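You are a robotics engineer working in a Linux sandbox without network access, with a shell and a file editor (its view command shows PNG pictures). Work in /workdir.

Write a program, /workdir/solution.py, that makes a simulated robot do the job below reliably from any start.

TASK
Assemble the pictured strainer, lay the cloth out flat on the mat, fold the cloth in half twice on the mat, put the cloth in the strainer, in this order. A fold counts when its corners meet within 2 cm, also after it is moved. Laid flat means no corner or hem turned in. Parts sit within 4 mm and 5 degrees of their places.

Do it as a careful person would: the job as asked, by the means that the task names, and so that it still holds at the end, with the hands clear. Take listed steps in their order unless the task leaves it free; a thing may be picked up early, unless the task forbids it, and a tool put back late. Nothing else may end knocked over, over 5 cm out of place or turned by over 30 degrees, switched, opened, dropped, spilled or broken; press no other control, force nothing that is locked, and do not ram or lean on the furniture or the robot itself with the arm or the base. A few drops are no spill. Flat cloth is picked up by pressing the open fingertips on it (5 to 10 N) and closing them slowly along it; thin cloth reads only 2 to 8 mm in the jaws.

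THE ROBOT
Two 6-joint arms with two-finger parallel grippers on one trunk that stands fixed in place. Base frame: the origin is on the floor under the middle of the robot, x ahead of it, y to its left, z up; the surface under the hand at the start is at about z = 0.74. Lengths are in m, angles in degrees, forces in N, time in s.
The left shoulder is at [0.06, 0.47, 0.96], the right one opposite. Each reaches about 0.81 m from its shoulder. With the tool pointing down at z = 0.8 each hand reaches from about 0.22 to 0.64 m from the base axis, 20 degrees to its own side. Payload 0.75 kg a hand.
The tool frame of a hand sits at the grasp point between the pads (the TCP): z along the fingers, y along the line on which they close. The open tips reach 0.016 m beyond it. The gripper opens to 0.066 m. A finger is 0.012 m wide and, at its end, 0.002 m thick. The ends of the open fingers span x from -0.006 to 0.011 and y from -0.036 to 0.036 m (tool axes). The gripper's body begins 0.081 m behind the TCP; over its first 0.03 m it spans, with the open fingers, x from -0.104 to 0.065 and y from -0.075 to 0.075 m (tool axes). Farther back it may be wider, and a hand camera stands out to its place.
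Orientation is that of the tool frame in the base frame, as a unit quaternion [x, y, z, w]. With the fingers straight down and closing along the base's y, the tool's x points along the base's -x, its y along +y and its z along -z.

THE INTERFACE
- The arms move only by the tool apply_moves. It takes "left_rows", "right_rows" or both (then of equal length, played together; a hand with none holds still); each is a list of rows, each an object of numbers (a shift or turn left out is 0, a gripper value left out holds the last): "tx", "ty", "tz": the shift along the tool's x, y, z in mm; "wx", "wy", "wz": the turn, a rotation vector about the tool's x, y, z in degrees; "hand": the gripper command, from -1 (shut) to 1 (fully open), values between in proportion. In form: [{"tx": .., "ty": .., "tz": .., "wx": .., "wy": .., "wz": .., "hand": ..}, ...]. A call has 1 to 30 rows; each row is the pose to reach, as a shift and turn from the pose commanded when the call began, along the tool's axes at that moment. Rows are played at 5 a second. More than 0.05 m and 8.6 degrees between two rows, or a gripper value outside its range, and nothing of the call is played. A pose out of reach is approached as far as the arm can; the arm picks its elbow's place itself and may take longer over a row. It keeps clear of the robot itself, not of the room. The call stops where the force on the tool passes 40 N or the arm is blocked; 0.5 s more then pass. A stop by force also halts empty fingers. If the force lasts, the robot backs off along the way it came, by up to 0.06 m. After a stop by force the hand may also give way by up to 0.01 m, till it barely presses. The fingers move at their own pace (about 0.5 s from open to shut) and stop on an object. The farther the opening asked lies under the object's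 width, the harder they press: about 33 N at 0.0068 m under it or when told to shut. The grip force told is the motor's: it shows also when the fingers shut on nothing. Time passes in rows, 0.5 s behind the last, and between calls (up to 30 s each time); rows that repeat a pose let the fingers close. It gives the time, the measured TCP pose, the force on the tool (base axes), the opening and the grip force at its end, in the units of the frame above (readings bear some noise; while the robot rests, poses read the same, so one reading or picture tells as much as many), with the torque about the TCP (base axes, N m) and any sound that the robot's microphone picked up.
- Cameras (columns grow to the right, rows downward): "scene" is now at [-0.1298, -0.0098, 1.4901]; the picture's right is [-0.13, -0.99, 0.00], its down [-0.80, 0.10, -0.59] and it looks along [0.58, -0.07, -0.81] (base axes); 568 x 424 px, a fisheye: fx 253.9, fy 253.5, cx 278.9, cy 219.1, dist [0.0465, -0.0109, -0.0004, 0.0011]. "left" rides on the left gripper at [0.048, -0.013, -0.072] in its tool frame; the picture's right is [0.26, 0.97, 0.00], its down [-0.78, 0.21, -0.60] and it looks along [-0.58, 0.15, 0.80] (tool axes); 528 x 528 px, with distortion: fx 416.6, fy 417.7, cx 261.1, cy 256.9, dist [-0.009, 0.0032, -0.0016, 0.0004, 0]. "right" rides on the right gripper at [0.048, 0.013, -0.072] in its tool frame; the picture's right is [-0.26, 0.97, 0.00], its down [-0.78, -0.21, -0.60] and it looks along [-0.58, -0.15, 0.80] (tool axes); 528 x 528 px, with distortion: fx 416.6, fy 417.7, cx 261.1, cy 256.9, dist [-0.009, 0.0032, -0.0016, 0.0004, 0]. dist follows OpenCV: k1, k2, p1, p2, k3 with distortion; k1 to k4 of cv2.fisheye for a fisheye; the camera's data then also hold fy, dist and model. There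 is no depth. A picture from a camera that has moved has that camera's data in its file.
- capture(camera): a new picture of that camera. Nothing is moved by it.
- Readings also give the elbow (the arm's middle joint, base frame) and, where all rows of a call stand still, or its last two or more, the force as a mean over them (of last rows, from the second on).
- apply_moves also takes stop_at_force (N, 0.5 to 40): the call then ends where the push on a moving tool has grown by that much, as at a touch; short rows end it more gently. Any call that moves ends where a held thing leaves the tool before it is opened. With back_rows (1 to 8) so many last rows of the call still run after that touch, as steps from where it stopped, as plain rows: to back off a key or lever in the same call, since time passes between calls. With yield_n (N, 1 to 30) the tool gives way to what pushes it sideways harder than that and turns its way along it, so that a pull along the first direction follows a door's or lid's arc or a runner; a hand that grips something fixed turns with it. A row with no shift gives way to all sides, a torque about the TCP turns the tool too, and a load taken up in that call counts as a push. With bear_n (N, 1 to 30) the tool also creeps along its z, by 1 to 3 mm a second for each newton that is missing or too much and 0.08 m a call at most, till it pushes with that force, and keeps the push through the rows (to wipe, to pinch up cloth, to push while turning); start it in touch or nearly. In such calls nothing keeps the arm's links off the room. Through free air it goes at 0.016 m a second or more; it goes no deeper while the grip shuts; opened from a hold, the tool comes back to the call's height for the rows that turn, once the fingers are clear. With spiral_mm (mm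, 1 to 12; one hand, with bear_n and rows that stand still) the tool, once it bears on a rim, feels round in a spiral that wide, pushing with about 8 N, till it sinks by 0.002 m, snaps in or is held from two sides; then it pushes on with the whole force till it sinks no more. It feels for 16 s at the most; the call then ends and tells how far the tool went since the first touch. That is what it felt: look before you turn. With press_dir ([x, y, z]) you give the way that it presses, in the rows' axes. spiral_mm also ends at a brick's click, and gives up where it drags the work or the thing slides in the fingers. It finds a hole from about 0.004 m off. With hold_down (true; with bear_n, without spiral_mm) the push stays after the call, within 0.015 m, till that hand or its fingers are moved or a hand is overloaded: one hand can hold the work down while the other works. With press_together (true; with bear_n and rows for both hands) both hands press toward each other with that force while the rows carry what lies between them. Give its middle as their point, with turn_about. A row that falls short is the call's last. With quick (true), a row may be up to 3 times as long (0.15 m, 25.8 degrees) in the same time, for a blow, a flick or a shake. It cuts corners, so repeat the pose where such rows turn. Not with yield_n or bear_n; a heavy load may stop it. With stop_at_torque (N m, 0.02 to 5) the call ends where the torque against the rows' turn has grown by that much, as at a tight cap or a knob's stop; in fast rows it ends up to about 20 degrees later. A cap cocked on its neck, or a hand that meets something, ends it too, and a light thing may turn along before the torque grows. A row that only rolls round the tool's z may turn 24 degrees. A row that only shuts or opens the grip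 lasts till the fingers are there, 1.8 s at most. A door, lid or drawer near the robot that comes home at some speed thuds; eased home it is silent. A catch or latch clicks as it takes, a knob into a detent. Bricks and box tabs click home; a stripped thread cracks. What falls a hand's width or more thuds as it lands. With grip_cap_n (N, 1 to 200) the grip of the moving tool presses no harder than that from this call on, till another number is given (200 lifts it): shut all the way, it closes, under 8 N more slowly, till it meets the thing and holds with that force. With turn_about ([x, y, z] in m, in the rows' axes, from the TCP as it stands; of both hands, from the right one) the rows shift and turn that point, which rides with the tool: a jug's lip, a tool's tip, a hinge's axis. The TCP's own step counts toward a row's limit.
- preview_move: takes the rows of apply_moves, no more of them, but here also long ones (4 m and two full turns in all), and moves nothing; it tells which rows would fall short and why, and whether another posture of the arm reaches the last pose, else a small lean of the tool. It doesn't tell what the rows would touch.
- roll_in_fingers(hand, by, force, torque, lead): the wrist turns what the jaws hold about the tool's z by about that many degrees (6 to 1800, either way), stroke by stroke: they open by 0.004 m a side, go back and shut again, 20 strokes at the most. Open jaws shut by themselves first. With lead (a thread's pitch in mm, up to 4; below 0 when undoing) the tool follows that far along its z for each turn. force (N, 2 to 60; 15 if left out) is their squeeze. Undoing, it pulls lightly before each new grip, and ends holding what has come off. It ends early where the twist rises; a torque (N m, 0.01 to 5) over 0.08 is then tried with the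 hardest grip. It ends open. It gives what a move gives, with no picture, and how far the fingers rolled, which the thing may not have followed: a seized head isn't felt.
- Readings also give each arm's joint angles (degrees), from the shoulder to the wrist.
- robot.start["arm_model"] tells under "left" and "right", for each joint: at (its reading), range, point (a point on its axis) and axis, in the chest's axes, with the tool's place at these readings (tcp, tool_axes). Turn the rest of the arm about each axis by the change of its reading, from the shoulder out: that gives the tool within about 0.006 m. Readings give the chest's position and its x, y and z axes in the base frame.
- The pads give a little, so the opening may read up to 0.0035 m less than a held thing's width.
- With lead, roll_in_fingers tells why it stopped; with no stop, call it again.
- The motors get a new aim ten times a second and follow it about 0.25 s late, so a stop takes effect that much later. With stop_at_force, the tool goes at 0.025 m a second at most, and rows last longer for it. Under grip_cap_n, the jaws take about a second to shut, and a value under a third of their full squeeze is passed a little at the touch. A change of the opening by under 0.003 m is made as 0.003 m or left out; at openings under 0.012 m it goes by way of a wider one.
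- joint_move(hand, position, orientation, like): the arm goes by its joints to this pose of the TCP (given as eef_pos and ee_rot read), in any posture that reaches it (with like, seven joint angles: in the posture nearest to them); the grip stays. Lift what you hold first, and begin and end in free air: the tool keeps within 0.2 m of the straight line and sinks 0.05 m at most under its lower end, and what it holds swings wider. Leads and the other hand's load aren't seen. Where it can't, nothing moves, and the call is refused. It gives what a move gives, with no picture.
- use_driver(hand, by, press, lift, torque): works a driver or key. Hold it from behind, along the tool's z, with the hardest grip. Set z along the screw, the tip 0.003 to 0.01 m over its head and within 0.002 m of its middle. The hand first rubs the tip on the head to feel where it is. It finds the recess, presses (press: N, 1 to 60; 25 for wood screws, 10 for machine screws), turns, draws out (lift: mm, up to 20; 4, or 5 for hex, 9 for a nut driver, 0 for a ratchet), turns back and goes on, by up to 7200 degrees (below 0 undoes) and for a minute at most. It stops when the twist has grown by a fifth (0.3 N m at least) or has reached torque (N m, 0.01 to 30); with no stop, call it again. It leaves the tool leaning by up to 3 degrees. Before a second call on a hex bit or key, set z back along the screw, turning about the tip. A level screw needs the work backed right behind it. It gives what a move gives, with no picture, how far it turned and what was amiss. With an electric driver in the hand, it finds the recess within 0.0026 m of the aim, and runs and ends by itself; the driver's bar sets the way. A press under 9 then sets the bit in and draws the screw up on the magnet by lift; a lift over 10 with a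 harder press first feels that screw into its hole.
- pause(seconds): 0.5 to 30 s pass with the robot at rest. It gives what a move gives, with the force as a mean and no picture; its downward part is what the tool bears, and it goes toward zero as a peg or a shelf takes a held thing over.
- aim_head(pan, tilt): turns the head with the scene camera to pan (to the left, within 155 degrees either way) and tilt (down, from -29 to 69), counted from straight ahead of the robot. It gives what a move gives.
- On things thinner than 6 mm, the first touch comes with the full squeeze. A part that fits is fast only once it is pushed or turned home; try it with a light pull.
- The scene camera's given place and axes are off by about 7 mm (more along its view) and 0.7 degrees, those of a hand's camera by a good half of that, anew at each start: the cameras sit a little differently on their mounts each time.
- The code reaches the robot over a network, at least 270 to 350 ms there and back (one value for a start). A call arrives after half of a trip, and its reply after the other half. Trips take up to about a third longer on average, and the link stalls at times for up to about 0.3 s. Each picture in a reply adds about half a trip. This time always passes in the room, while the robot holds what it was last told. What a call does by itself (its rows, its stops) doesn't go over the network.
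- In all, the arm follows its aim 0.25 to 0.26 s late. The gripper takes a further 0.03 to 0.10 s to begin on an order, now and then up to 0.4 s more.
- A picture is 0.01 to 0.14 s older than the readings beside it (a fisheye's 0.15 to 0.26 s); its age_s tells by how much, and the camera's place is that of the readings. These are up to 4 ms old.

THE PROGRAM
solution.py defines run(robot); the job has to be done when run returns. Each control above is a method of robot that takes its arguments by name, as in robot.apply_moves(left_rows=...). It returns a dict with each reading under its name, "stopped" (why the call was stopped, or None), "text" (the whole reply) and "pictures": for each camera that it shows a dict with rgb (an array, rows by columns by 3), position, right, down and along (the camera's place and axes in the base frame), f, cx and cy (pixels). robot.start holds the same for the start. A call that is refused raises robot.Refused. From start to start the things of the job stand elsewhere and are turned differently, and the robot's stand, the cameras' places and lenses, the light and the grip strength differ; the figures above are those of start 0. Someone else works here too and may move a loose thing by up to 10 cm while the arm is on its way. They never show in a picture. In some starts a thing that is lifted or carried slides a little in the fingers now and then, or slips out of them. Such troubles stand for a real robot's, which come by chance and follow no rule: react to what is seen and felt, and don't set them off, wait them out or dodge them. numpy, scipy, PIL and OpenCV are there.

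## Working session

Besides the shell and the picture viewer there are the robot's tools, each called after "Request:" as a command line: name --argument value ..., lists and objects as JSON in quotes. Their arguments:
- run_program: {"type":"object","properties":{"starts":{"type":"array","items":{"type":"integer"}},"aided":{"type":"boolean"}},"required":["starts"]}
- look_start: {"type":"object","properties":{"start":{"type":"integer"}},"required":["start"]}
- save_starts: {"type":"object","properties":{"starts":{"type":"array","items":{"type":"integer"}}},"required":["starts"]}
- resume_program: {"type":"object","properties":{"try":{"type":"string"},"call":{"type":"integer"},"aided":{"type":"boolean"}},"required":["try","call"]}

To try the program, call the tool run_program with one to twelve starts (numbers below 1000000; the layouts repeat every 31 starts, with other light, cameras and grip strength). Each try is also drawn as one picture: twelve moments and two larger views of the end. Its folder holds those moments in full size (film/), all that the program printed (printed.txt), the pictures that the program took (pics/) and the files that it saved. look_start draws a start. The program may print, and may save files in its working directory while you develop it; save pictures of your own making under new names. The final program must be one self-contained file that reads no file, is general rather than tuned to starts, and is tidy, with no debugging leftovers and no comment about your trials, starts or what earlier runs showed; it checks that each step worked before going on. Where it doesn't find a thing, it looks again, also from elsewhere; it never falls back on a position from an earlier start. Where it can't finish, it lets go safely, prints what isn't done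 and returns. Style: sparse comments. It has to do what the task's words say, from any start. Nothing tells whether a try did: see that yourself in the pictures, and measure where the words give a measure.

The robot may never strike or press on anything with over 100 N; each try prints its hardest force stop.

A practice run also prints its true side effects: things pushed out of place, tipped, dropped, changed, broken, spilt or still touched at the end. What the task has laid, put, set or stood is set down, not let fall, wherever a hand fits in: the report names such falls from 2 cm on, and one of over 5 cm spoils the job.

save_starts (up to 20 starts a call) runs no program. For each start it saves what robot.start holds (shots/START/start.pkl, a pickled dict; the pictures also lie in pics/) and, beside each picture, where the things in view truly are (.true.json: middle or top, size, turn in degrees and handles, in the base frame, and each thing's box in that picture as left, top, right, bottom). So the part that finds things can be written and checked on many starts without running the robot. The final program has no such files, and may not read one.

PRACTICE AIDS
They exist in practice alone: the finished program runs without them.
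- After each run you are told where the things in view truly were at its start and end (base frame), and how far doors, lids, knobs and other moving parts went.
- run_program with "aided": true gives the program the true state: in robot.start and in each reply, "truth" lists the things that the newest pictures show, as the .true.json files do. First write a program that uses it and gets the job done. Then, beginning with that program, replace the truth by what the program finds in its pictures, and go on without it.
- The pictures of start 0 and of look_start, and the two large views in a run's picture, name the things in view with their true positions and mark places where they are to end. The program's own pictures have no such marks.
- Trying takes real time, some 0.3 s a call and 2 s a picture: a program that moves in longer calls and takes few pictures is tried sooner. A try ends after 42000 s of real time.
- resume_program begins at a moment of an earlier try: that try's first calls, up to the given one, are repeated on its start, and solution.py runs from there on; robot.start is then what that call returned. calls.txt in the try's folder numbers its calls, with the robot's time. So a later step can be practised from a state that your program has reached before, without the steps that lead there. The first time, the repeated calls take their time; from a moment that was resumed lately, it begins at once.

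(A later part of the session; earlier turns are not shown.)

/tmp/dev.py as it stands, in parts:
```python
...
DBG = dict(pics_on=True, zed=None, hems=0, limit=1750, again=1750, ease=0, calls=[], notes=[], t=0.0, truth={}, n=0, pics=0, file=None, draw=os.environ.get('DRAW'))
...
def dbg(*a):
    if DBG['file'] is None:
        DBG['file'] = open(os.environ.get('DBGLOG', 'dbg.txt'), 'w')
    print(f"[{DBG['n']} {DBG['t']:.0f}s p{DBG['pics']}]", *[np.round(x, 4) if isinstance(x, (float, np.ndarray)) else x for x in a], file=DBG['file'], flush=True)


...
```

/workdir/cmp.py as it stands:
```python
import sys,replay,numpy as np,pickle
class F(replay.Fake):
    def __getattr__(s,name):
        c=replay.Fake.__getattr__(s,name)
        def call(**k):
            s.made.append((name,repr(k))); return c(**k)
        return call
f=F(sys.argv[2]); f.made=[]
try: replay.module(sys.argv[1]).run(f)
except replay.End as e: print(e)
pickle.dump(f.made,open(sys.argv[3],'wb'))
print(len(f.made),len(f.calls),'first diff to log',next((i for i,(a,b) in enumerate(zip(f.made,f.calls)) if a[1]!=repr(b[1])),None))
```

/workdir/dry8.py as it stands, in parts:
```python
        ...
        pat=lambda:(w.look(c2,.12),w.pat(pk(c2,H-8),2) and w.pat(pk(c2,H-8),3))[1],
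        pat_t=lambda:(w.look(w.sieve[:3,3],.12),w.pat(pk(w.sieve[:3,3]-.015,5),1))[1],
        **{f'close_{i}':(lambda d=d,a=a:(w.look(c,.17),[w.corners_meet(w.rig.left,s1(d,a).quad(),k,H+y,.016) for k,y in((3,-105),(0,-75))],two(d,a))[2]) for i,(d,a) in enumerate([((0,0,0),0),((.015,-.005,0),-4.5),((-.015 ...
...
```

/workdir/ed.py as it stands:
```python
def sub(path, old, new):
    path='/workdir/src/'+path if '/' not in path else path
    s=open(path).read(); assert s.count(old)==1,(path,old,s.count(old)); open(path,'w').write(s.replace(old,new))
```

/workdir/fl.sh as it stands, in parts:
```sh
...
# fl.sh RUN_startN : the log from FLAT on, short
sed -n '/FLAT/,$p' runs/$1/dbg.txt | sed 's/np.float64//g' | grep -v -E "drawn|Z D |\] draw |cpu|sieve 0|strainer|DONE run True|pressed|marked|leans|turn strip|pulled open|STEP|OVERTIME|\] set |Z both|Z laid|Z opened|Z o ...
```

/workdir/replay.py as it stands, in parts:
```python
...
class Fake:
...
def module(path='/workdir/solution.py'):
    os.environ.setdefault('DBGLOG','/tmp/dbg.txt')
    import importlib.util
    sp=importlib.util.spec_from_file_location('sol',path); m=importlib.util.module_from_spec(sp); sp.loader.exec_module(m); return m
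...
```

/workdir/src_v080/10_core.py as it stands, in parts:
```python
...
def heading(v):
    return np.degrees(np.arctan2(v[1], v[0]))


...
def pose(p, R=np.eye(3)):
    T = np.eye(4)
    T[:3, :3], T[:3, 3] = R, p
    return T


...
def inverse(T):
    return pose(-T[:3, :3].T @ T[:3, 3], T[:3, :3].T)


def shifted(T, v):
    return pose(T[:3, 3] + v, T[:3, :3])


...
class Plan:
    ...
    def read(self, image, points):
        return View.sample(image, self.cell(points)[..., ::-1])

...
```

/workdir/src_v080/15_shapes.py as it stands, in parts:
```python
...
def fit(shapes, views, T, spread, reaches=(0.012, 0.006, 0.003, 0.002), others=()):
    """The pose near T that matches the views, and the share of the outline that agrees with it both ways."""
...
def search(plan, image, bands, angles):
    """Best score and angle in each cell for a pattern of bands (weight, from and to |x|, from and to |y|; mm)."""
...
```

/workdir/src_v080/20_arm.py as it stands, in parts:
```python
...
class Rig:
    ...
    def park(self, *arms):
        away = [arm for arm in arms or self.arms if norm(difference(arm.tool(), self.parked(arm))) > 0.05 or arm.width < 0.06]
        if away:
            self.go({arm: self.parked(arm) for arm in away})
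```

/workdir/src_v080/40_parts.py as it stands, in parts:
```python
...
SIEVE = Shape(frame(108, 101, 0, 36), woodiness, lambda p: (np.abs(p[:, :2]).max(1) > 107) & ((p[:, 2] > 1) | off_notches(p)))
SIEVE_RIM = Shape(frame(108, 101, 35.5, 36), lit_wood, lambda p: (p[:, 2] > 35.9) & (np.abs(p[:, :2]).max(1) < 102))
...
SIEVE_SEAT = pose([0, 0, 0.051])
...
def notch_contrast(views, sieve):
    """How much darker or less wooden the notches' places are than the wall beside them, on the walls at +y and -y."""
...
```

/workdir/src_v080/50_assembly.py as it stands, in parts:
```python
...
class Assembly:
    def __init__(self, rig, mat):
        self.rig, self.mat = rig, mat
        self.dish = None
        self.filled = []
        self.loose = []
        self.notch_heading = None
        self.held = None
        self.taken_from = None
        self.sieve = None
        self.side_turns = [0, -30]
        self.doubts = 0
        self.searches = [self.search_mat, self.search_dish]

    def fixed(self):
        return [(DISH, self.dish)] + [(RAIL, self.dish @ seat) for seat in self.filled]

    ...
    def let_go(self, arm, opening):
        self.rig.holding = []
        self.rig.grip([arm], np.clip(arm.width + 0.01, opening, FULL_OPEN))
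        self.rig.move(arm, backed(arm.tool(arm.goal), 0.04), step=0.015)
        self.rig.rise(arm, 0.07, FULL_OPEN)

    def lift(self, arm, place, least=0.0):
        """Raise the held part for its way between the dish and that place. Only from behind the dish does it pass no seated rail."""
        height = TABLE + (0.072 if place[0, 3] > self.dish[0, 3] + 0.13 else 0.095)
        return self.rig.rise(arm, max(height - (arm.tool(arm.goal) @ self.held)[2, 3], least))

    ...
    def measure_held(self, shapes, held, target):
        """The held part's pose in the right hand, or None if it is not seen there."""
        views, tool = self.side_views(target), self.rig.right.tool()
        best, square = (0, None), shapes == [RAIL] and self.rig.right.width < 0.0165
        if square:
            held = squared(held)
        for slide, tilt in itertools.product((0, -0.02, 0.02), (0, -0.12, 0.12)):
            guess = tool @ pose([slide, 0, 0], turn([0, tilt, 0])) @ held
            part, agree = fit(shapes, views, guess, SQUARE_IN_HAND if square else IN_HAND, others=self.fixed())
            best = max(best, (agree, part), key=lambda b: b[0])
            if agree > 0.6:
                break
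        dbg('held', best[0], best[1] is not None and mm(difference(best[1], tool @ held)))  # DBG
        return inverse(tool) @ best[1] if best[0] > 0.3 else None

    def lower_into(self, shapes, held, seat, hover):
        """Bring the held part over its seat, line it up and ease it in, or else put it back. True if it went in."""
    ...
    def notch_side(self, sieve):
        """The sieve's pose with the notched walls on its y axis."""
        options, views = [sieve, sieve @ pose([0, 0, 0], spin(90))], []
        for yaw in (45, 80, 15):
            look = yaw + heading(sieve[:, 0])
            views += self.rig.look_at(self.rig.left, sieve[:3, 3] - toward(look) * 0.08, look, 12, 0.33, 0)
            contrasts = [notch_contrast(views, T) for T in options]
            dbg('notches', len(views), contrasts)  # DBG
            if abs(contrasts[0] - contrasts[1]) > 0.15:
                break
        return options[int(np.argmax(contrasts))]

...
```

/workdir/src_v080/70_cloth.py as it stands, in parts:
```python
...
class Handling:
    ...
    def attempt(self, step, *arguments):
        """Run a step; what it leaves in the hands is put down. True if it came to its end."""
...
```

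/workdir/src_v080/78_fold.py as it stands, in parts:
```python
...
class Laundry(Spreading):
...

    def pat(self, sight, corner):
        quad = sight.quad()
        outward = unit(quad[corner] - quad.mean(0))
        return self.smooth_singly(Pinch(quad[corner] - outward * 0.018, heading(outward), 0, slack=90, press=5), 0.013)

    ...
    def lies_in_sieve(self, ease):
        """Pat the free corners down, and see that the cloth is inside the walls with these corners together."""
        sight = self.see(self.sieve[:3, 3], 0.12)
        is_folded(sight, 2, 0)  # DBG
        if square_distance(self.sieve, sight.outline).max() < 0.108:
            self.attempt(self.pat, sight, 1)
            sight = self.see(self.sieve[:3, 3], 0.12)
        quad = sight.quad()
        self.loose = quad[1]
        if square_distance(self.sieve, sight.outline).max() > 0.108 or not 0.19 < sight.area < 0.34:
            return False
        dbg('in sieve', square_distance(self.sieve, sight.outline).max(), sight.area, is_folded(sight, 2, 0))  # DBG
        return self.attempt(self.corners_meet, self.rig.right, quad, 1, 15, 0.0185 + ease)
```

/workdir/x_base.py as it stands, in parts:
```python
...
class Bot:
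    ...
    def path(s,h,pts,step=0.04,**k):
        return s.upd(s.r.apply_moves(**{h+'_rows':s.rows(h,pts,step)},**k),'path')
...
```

View /workdir/v/a.png

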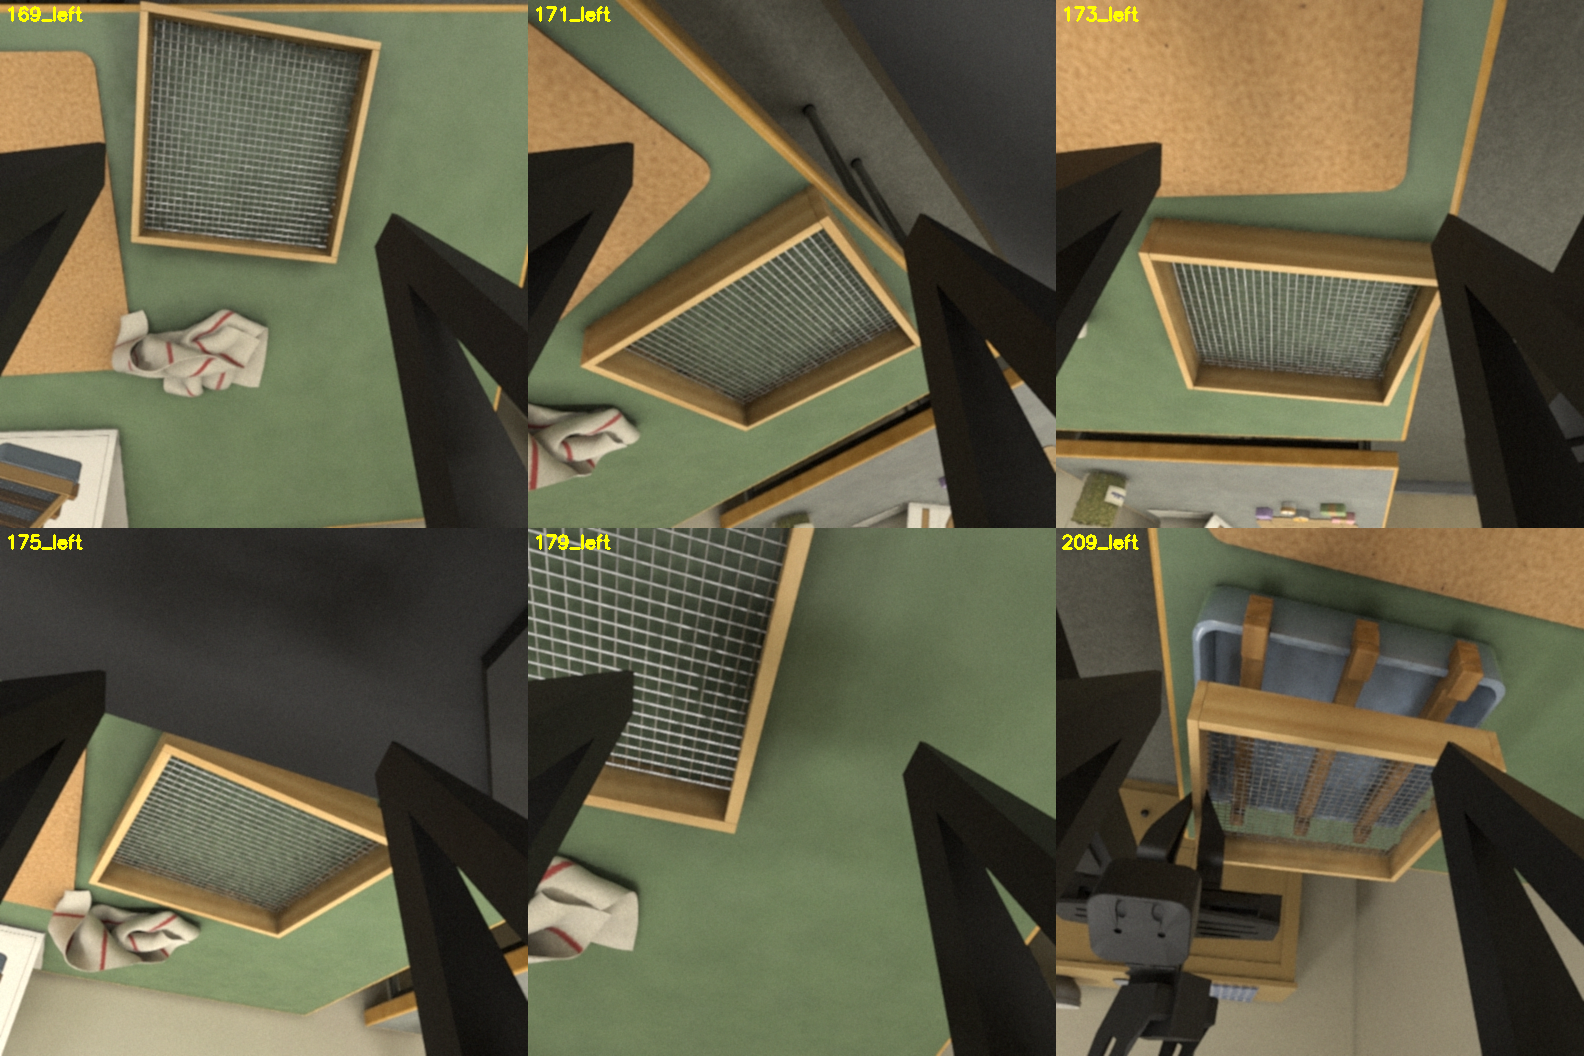

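```bash
cd /workdir && grep -n "def measure_held" -A22 src/50_assembly.py | grep -n "DBG"; sed -n '/    def set_sieve/,/^def assemble/p' src/50_assembly.py; cat > an124.py <<'EOF'
import sys,glob,re
for run in sys.argv[1:]:
    for d in sorted(glob.glob(f'runs/{run}_start*')):
        L=open(d+'/dbg.txt').read().splitlines(); o=[]
        for l in L:
            z=re.search(r' z \[(\d+)',l)
            if ('Z seen' in l) and z and int(z[1])>50: o.append(re.sub(r'\s','',l.split('Z seen')[1].split('] [')[0]).replace('held','H').replace('free','F').replace('h-f','d'))
        o=[re.sub(r'h\[[^\]]*\]|\[[\d.]+,[\d.]+\]$','',x) for x in o]
        if o: print(d[5:].replace('_start','_'),' -> '.join(o[:2]))
EOF
python3 an124.py 073 074 075 077 078 079; python3 - <<'EOF'
import cv2,numpy as np,glob,os
ims=[]
for s in (24,404,22,26,30,27):
    f=sorted(glob.glob(f'/workdir/runs/080_start{s}/pics/*.png'),key=lambda n:int(os.path.basename(n).split('_')[0]))[-1]
    im=cv2.resize(cv2.imread(f)[20:270,135:385],None,fx=1.8,fy=1.8,interpolation=cv2.INTER_CUBIC); cv2.putText(im,str(s),(5,20),0,.7,(0,255,255),2); ims.append(im)
cv2.imwrite('/workdir/v/a.png',np.vstack([np.hstack(ims[:3]),np.hstack(ims[3:])]))
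EOF
```

```text
13:161-        dbg('held', best[0], best[1] is not None and mm(difference(best[1], tool @ held)))  # DBG
    def set_sieve(self):
        """One try at the sieve. One that is left askew on the rails is taken from there at the next."""
        rig, arm = self.rig, self.rig.right
        middle, sieve, self.sieve = self.mat[:3, 3], self.sieve, None
        place = pose([middle[0] - 0.065, np.clip(0, middle[1] - 0.05, middle[1] + 0.05), MAT_TOP], self.dish[:3, :3])
        if sieve is None:
            rig.park()
            if self.fetch_sieve(place):
                rig.park(rig.left)
                sieve = self.sight_sieve(arm, place[:3, 3])
        else:
            self.stand_by()
        held = None if sieve is None else self.take_sieve(arm, sieve, 180)
        if held is None:
            return False
        went_in = self.lift(arm, sieve) and self.lower_into([SIEVE, SIEVE_RIM], held, SIEVE_SEAT, 0.04)
        self.let_go(arm, 0.024)
        if not went_in:
            rig.park(arm)
        self.sieve, done = self.inspect([SIEVE, SIEVE_RIM], SIEVE_SEAT)
        return done


def assemble(rig, mat):
073_249 H[-3,-1,-3]F[-2,3,1]d[4,-2,4]z[61,62,64,67]most9 -> H[-3,-2,-3]F[-2,3,1]d[4,-3,2]z[61,62,62,65]most8
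073_250 H[-8,-13,-15]F[-2,2,0]d[10,4,9]z[63,63,65,80]most24 -> H[-2,-10,-9]F[-3,3,0]d[7,2,6]z[63,63,65,74]most15
073_251 H[-8,5,-8]F[0,6,1]d[3,0,8]z[62,63,67,75]most14
073_254 H[-2,-5,-7]F[-3,4,6]d[9,4,8]z[60,66,68,75]most19 -> H[0,-6,-6]F[-3,3,5]d[8,4,8]z[59,64,67,73]most17
073_262 H[2,-11,-4]F[2,5,0]d[14,-7,11]z[63,63,72,76]most22 -> H[2,-10,-7]F[0,5,0]d[14,-10,9]z[59,59,65,72]most23
074_255 H[-3,-1,-10]F[-2,1,1]d[8,-5,6]z[59,60,61,71]most16 -> H[-3,-3,-7]F[-2,1,1]d[8,-5,6]z[59,60,62,69]most14
074_256 H[-1,-7,-10]F[-7,19,-3]d[9,-13,6]z[62,59,61,71]most28 -> H[-2,-6,-8]F[-7,20,-2]d[9,-15,4]z[61,59,60,68]most30
074_257 H[-1,-2,-3]F[-1,2,2]d[7,-4,7]z[59,61,66,69]most12 -> H[-1,-2,-2]F[-1,2,2]d[7,-5,7]z[59,61,66,68]most11
074_258 H[-10,-5,-3]F[2,-3,1]d[12,-3,9]z[63,64,71,74]most21 -> H[-12,-5,-1]F[1,-2,1]d[13,-3,8]z[61,62,69,70]most21
074_259 H[0,-7,-8]F[-2,4,5]d[7,-3,8]z[61,66,68,76]most16 -> H[1,-7,-8]F[-2,3,4]d[6,-3,7]z[60,64,65,73]most14
074_263 H[1,-3,-2]F[-4,3,2]d[1,4,5]z[59,61,64,66]most9 -> H[1,-3,-3]F[-4,3,2]d[1,4,4]z[59,61,63,66]most9
077_279 H[5,-13,0]F[-3,4,0]d[6,9,9]z[59,59,68,68]most19 -> H[5,-14,0]F[-3,3,0]d[5,9,9]z[59,59,68,68]most19
077_281 H[0,-2,-3]F[-9,5,13]d[6,-11,10]z[63,76,78,81]most19 -> H[1,-2,-4]F[-17,-7,4]d[3,-16,3]z[59,63,62,66]most21
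077_283 H[-2,-7,0]F[-2,1,4]d[3,2,7]z[61,65,70,70]most11 -> H[-2,-7,0]F[-2,1,3]d[3,2,6]z[61,64,69,69]most10
077_284 H[-1,-6,-11]F[-3,0,3]d[1,-4,5]z[61,64,62,73]most12 -> H[1,-5,-9]F[-2,0,2]d[0,-5,4]z[60,62,61,70]most10
077_285 H[-2,-1,-1]F[-4,2,1]d[0,0,3]z[67,68,70,71]most4 -> H[-2,-2,-1]F[-4,3,0]d[0,0,3]z[65,65,67,68]most5
077_286 H[2,-3,-2]F[-5,3,0]d[5,0,4]z[63,63,66,68]most9 -> H[3,-3,-2]F[-5,4,0]d[5,0,5]z[62,62,66,68]most10
077_288 H[-1,-5,-4]F[-4,4,0]d[-2,3,8]z[59,59,65,69]most13 -> H[-1,-5,-4]F[-4,4,0]d[-2,3,7]z[59,59,64,68]most12
078_289 H[-4,-4,-3]F[1,-1,2]d[4,3,9]z[59,61,68,71]most14 -> H[-4,-4,-2]F[0,-1,2]d[3,2,8]z[59,61,67,69]most11
078_290 H[1,-4,-2]F[-2,2,0]d[9,-6,3]z[69,69,71,73]most14 -> H[0,-4,-2]F[-1,3,0]d[10,-7,5]z[64,64,68,70]most15
078_293 H[1,-5,-6]F[-3,3,0]d[11,-3,8]z[62,62,67,73]most16 -> H[2,-5,-5]F[-3,4,0]d[11,-3,5]z[62,62,65,70]most15
078_294 H[-2,-3,0]F[-2,1,1]d[-2,5,7]z[59,60,67,67]most10
078_313 H[0,-6,-10]F[-1,3,2]d[4,-2,7]z[59,61,62,72]most13 -> H[1,-5,-8]F[-1,3,3]d[4,-2,4]z[59,62,61,69]most10
078_314 H[-1,-11,-10]F[-3,2,2]d[-4,6,7]z[60,62,63,73]most18 -> H[0,-11,-8]F[-3,2,1]d[-4,6,5]z[59,60,61,69]most16
079_16 H[-7,-9,-12]F[-1,4,3]d[3,-6,12]z[59,62,66,78]most19 -> H[-5,-8,-9]F[0,4,1]d[2,-6,10]z[59,60,65,74]most15
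079_17 H[0,-1,-2]F[-3,4,7]d[9,9,4]z[59,66,65,67]most15 -> H[1,-2,-2]F[-3,4,7]d[9,8,4]z[59,66,65,67]most15
079_19 H[-4,-2,-2]F[-2,-4,7]d[1,-1,8]z[65,72,76,78]most13 -> H[-3,-1,-3]F[-6,-11,0]d[-1,-6,3]z[59,59,61,64]most13
079_20 H[-1,-1,-1]F[-2,7,9]d[-4,9,5]z[59,68,68,69]most16 -> H[0,-1,-1]F[-3,7,7]d[-4,9,4]z[59,66,66,67]most16
079_316 H[1,-9,-9]F[-3,4,1]d[8,3,6]z[61,62,63,72]most15 -> H[2,-9,-5]F[-4,4,1]d[7,2,4]z[61,62,63,68]most11
079_322 H[1,-2,-6]F[-2,3,1]d[8,-3,8]z[62,63,67,73]most13 -> H[2,-2,-5]F[-2,3,0]d[7,-3,5]z[62,62,65,70]most11
079_323 H[3,-6,-7]F[-3,4,6]d[4,-1,7]z[61,67,68,75]most14 -> H[3,-5,-4]F[-4,4,6]d[4,-1,6]z[60,66,67,71]most11
079_341 H[-8,0,-12]F[4,0,2]d[-2,-5,10]z[59,61,64,76]most18 -> H[-8,-2,-13]F[4,-1,2]d[-3,-5,8]z[59,61,62,75]most16
079_342 H[-2,-1,-5]F[-4,3,7]d[-6,20,6]z[63,70,70,75]most26 -> H[-2,-1,-4]F[-4,3,5]d[-7,19,3]z[63,68,67,71]most23
```

View /workdir/v/a.png

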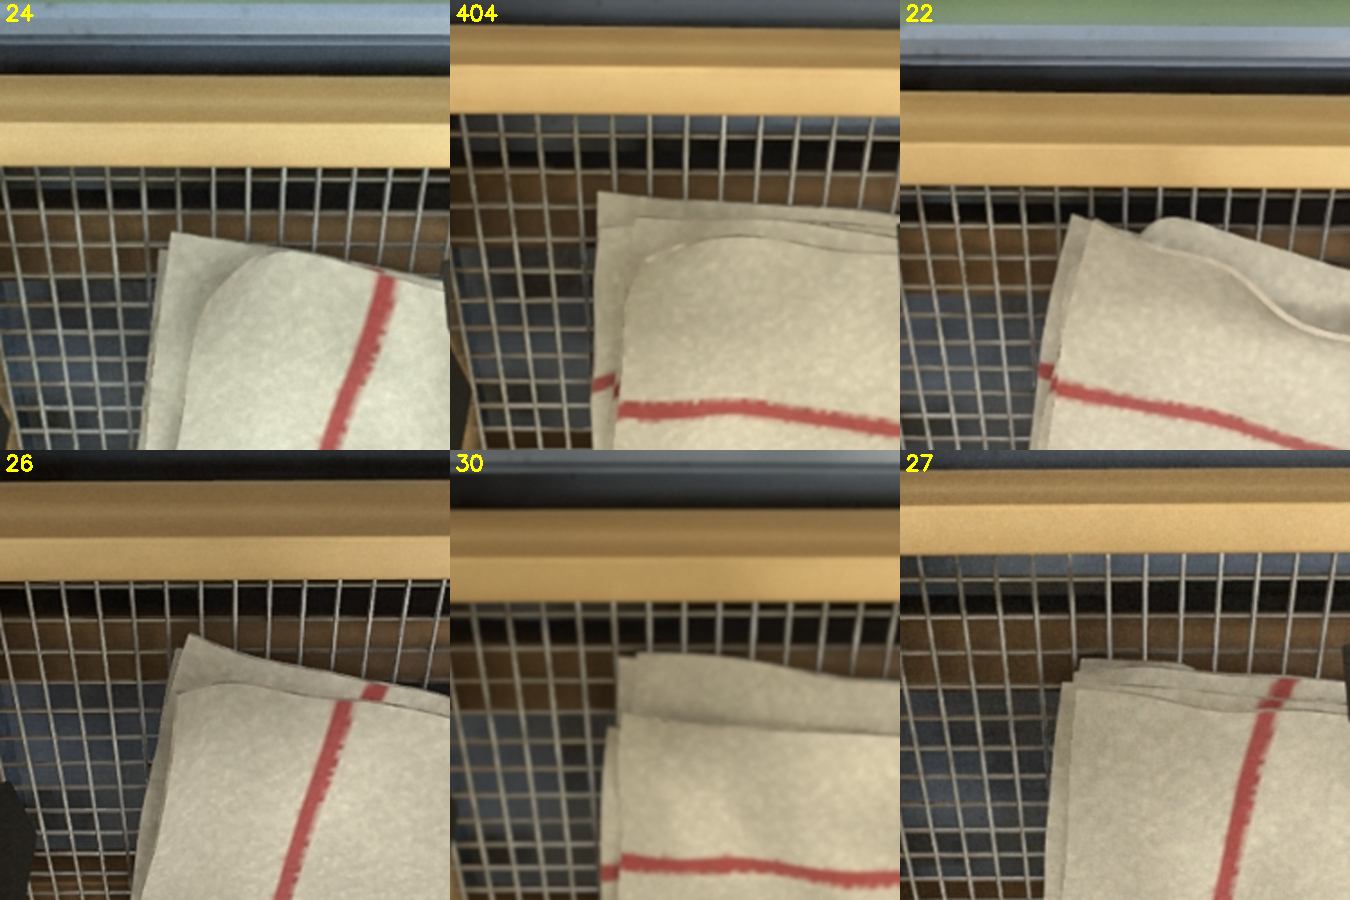

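```bash
cd /workdir && python3 - <<'EOF'
from ed import sub
sub('50_assembly.py','''        return options[int(np.argmax(contrasts))]''','''        # The wall toward the robot may be hidden; it has the notches if the wall at the side shows none.
        return options[int(contrasts[0] - contrasts[1] < 0.15)]''')
sub('50_assembly.py','''        if held is None:
            return False
        went_in = self.lift(arm, sieve) and self.lower_into([SIEVE, SIEVE_RIM], held, SIEVE_SEAT, 0.04)
        self.let_go(arm, 0.024)
        if not went_in:
            rig.park(arm)
''','''        self.plain_wall = False
        went_in = held is not None and self.lift(arm, sieve) and self.lower_into([SIEVE, SIEVE_RIM], held, SIEVE_SEAT, 0.04)
        if rig.holding:
            self.let_go(arm, 0.024)
        if not went_in:
            rig.park(arm)
            if self.plain_wall:
                self.notch_heading += 90
''')
sub('50_assembly.py','''        self.notch_heading = None
        self.held = None''','''        self.notch_heading = None
        # Whether the held sieve showed no notches toward the rails' ends.
        self.plain_wall = False
        self.held = None''')
sub('50_assembly.py','''        return inverse(tool) @ best[1] if best[0] > 0.3 else None''','''        if best[0] <= 0.3:
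            return None
        self.plain_wall = SIEVE in shapes and notch_contrast(views, best[1]) < 0.05
        SIEVE in shapes and dbg('held notches', notch_contrast(views, best[1]), notch_contrast(views, best[1] @ pose([0, 0, 0.015])))  # DBG
        return inverse(tool) @ best[1]''')
sub('78_fold.py','''    def pat(self, sight, corner):''','''    def pat(self, sight, corner, depth=0.018, height=0.013):''')
sub('78_fold.py','''outward * 0.018, heading(outward), 0, slack=90, press=5), 0.013)''','''outward * depth, heading(outward), 0, slack=90, press=5), height)''')
sub('78_fold.py','''            self.attempt(self.pat, sight, 1)
''','''            self.attempt(self.pat, sight, 1)
            self.attempt(self.pat, sight, 1, 0.009, 0.011)
''')
EOF
python3 build.py src/90_main.py; cat > an125.py <<'EOF'
import sys,os,replay
for d in sys.argv[1:]:
    os.environ['DBGLOG']=f'/tmp/r_{d}.txt'
    m=replay.module(); o=m.dbg
    def dbg(*a):
        if a[0]=='held notches': print(d,*a,flush=True)
        if a[0]=='ASSEMBLED': raise replay.End('assembled')
    m.dbg=dbg
    try: m.run(replay.Fake('runs/'+d))
    except replay.End as e: print(d,e)
EOF
(timeout 400 python3 an125.py 079_start16 079_start17 079_start18 079_start323 & timeout 400 python3 an125.py 079_start19 079_start20 079_start316 079_start322; wait); sed -i "s/pat_t=lambda:(w.look(w.sieve\[:3,3\],.12),w.pat(pk(w.sieve\[:3,3\]-.015,5),1))\[1\],/**{f'patt_{i}':(lambda d=d:(w.look(w.sieve[:3,3],.12),w.pat(pk(w.sieve[:3,3]+d,0),1,.009,.011))[1]) for i,d in enumerate([(-.008,.012,0),(-.015,.008,0),(-.022,.02,0),(-.01,0,0)])},/" dry8.py; sh dd.sh patt
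```

```text
079_start19 held notches 0.8261833 -0.019487858
079_start16 replay ends at call 172
079_start17 held notches 0.6557331 -0.006483555
079_start17 held notches 0.6348617 -0.013672352
079_start19 assembled
079_start20 replay ends at call 187
079_start316 held notches 0.6845741 -0.020540714
079_start17 assembled
079_start18 held notches 0.77590847 -0.016938686
079_start316 assembled
079_start322 held notches 0.6712961 -0.014729023
079_start322 assembled
079_start18 assembled
079_start323 held notches 0.78057575 -0.01017642
079_start323 held notches 0.7626033 -0.0085020065
079_start323 assembled
-0.05 patt_0 True rows 50 cpu 4.5 {'jump': 0.135, 'gap': 0.737}
-0.05 patt_1 True rows 55 cpu 4.6 {'jump': 0.117, 'gap': 0.737}
-0.05 patt_2 True rows 53 cpu 4.7 {'jump': 0.117, 'gap': 0.737}
-0.05 patt_3 True rows 52 cpu 4.6 {'jump': 0.117, 'gap': 0.737}
0.0 patt_0 True rows 53 cpu 4.6 {'jump': 0.128, 'gap': 0.688}
0.0 patt_1 True rows 55 cpu 4.6 {'jump': 0.128, 'gap': 0.688}
0.0 patt_2 True rows 53 cpu 4.5 {'jump': 0.128, 'gap': 0.688}
0.0 patt_3 True rows 51 cpu 4.6 {'jump': 0.143, 'gap': 0.688}
0.05 patt_0 True rows 51 cpu 4.6 {'jump': 0.119, 'gap': 0.638}
0.05 patt_1 True rows 54 cpu 4.6 {'jump': 0.119, 'gap': 0.638}
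0.05 patt_2 True rows 52 cpu 4.6 {'jump': 0.116, 'gap': 0.638}
0.05 patt_3 True rows 51 cpu 4.6 {'jump': 0.117, 'gap': 0.638}
0.1 patt_0 True rows 51 cpu 4.5 {'jump': 0.123, 'gap': 0.588}
0.1 patt_1 True rows 54 cpu 4.5 {'jump': 0.123, 'gap': 0.588}
0.1 patt_2 True rows 52 cpu 4.3 {'jump': 0.123, 'gap': 0.588}
0.1 patt_3 True rows 51 cpu 4.6 {'jump': 0.123, 'gap': 0.588}
```

```bash
cd /workdir && python3 - <<'EOF'
from ed import sub
sub('50_assembly.py','notch_contrast(views, best[1]) < 0.05','notch_contrast(views, best[1]) < 0.15')
EOF
python3 build.py src/90_main.py; cat > an126.py <<'EOF'
import sys,os,replay,numpy as np
for d in sys.argv[1:]:
    m=replay.module(); m.dbg=lambda *a:None
    sv=m.Assembly.side_views
    def side(s,t): s.V=sv(s,t); return s.V
    def ss(s):
        print(d,[round(m.fit([m.SIEVE,m.SIEVE_RIM],s.V,m.shifted(s.dish@m.SIEVE_SEAT,[x,0,z]),m.NEAR_SEAT,others=s.fixed())[1],2) for x,z in ((0,0),(0,.008),(.012,.008),(-.012,.008))],flush=True); raise replay.End('')
    m.Assembly.side_views=side; m.Assembly.set_sieve=ss
    try: m.run(replay.Fake('runs/079_start'+d))
    except replay.End as e: pass
EOF
(timeout 400 python3 an126.py 16 17 18 323 & timeout 400 python3 an126.py 19 20 316 322; wait) | sed 's/np.float64//g'; grep -h "notches [0-9]" runs/0[4-7]*/dbg.txt | sed 's/np.float[0-9]*//g; s/[][(),]//g' | awk '{d=$6-$7; if (d>-0.15 && d<0.4) print}' | head
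```

```text
19 [(0.05), (0.09), (0.1), (0.05)]
16 [(0.05), (0.04), (0.03), (0.03)]
20 [(0.03), (0.04), (0.07), (0.02)]
17 [(0.02), (0.03), (0.04), (0.01)]
316 [(0.04), (0.03), (0.08), (0.02)]
18 [(0.01), (0.0), (0.03), (0.08)]
323 [(0.06), (0.04), (0.05), (0.05)]
322 [(0.05), (0.04), (0.04), (0.03)]
168 282s p43 notches 1 -0.034550667 0.0
170 284s p44 notches 2 -0.025979757 0.0
170 284s p44 notches 2 -0.025979757 0.0
```

```bash
cd /workdir && python3 build.py src/90_main.py final && python3 lint.py | grep -v "unused local"; wc -l solution.py; grep -n "DBG\|open(\|pickle\|imwrite" solution.py | head; timeout 500 python3 cmp.py /workdir/solution.py runs/079_start17 /tmp/m2.pkl 2>&1 | tail -5
```

```text
longest line 159 lines 2850
2850 solution.py
replay ends at call 294
295 578 first diff to log 39
```

```bash
cd /workdir && cp solution.py final_v081.py && rm -rf src_v081 && cp -r src src_v081 && python3 -c "import ast;ast.parse(open('solution.py').read());print('ok')" && nproc && free -g | head -2
```

```text
ok
2
               total        used        free      shared  buff/cache   available
Mem:               3           0           3           0           0           3
```

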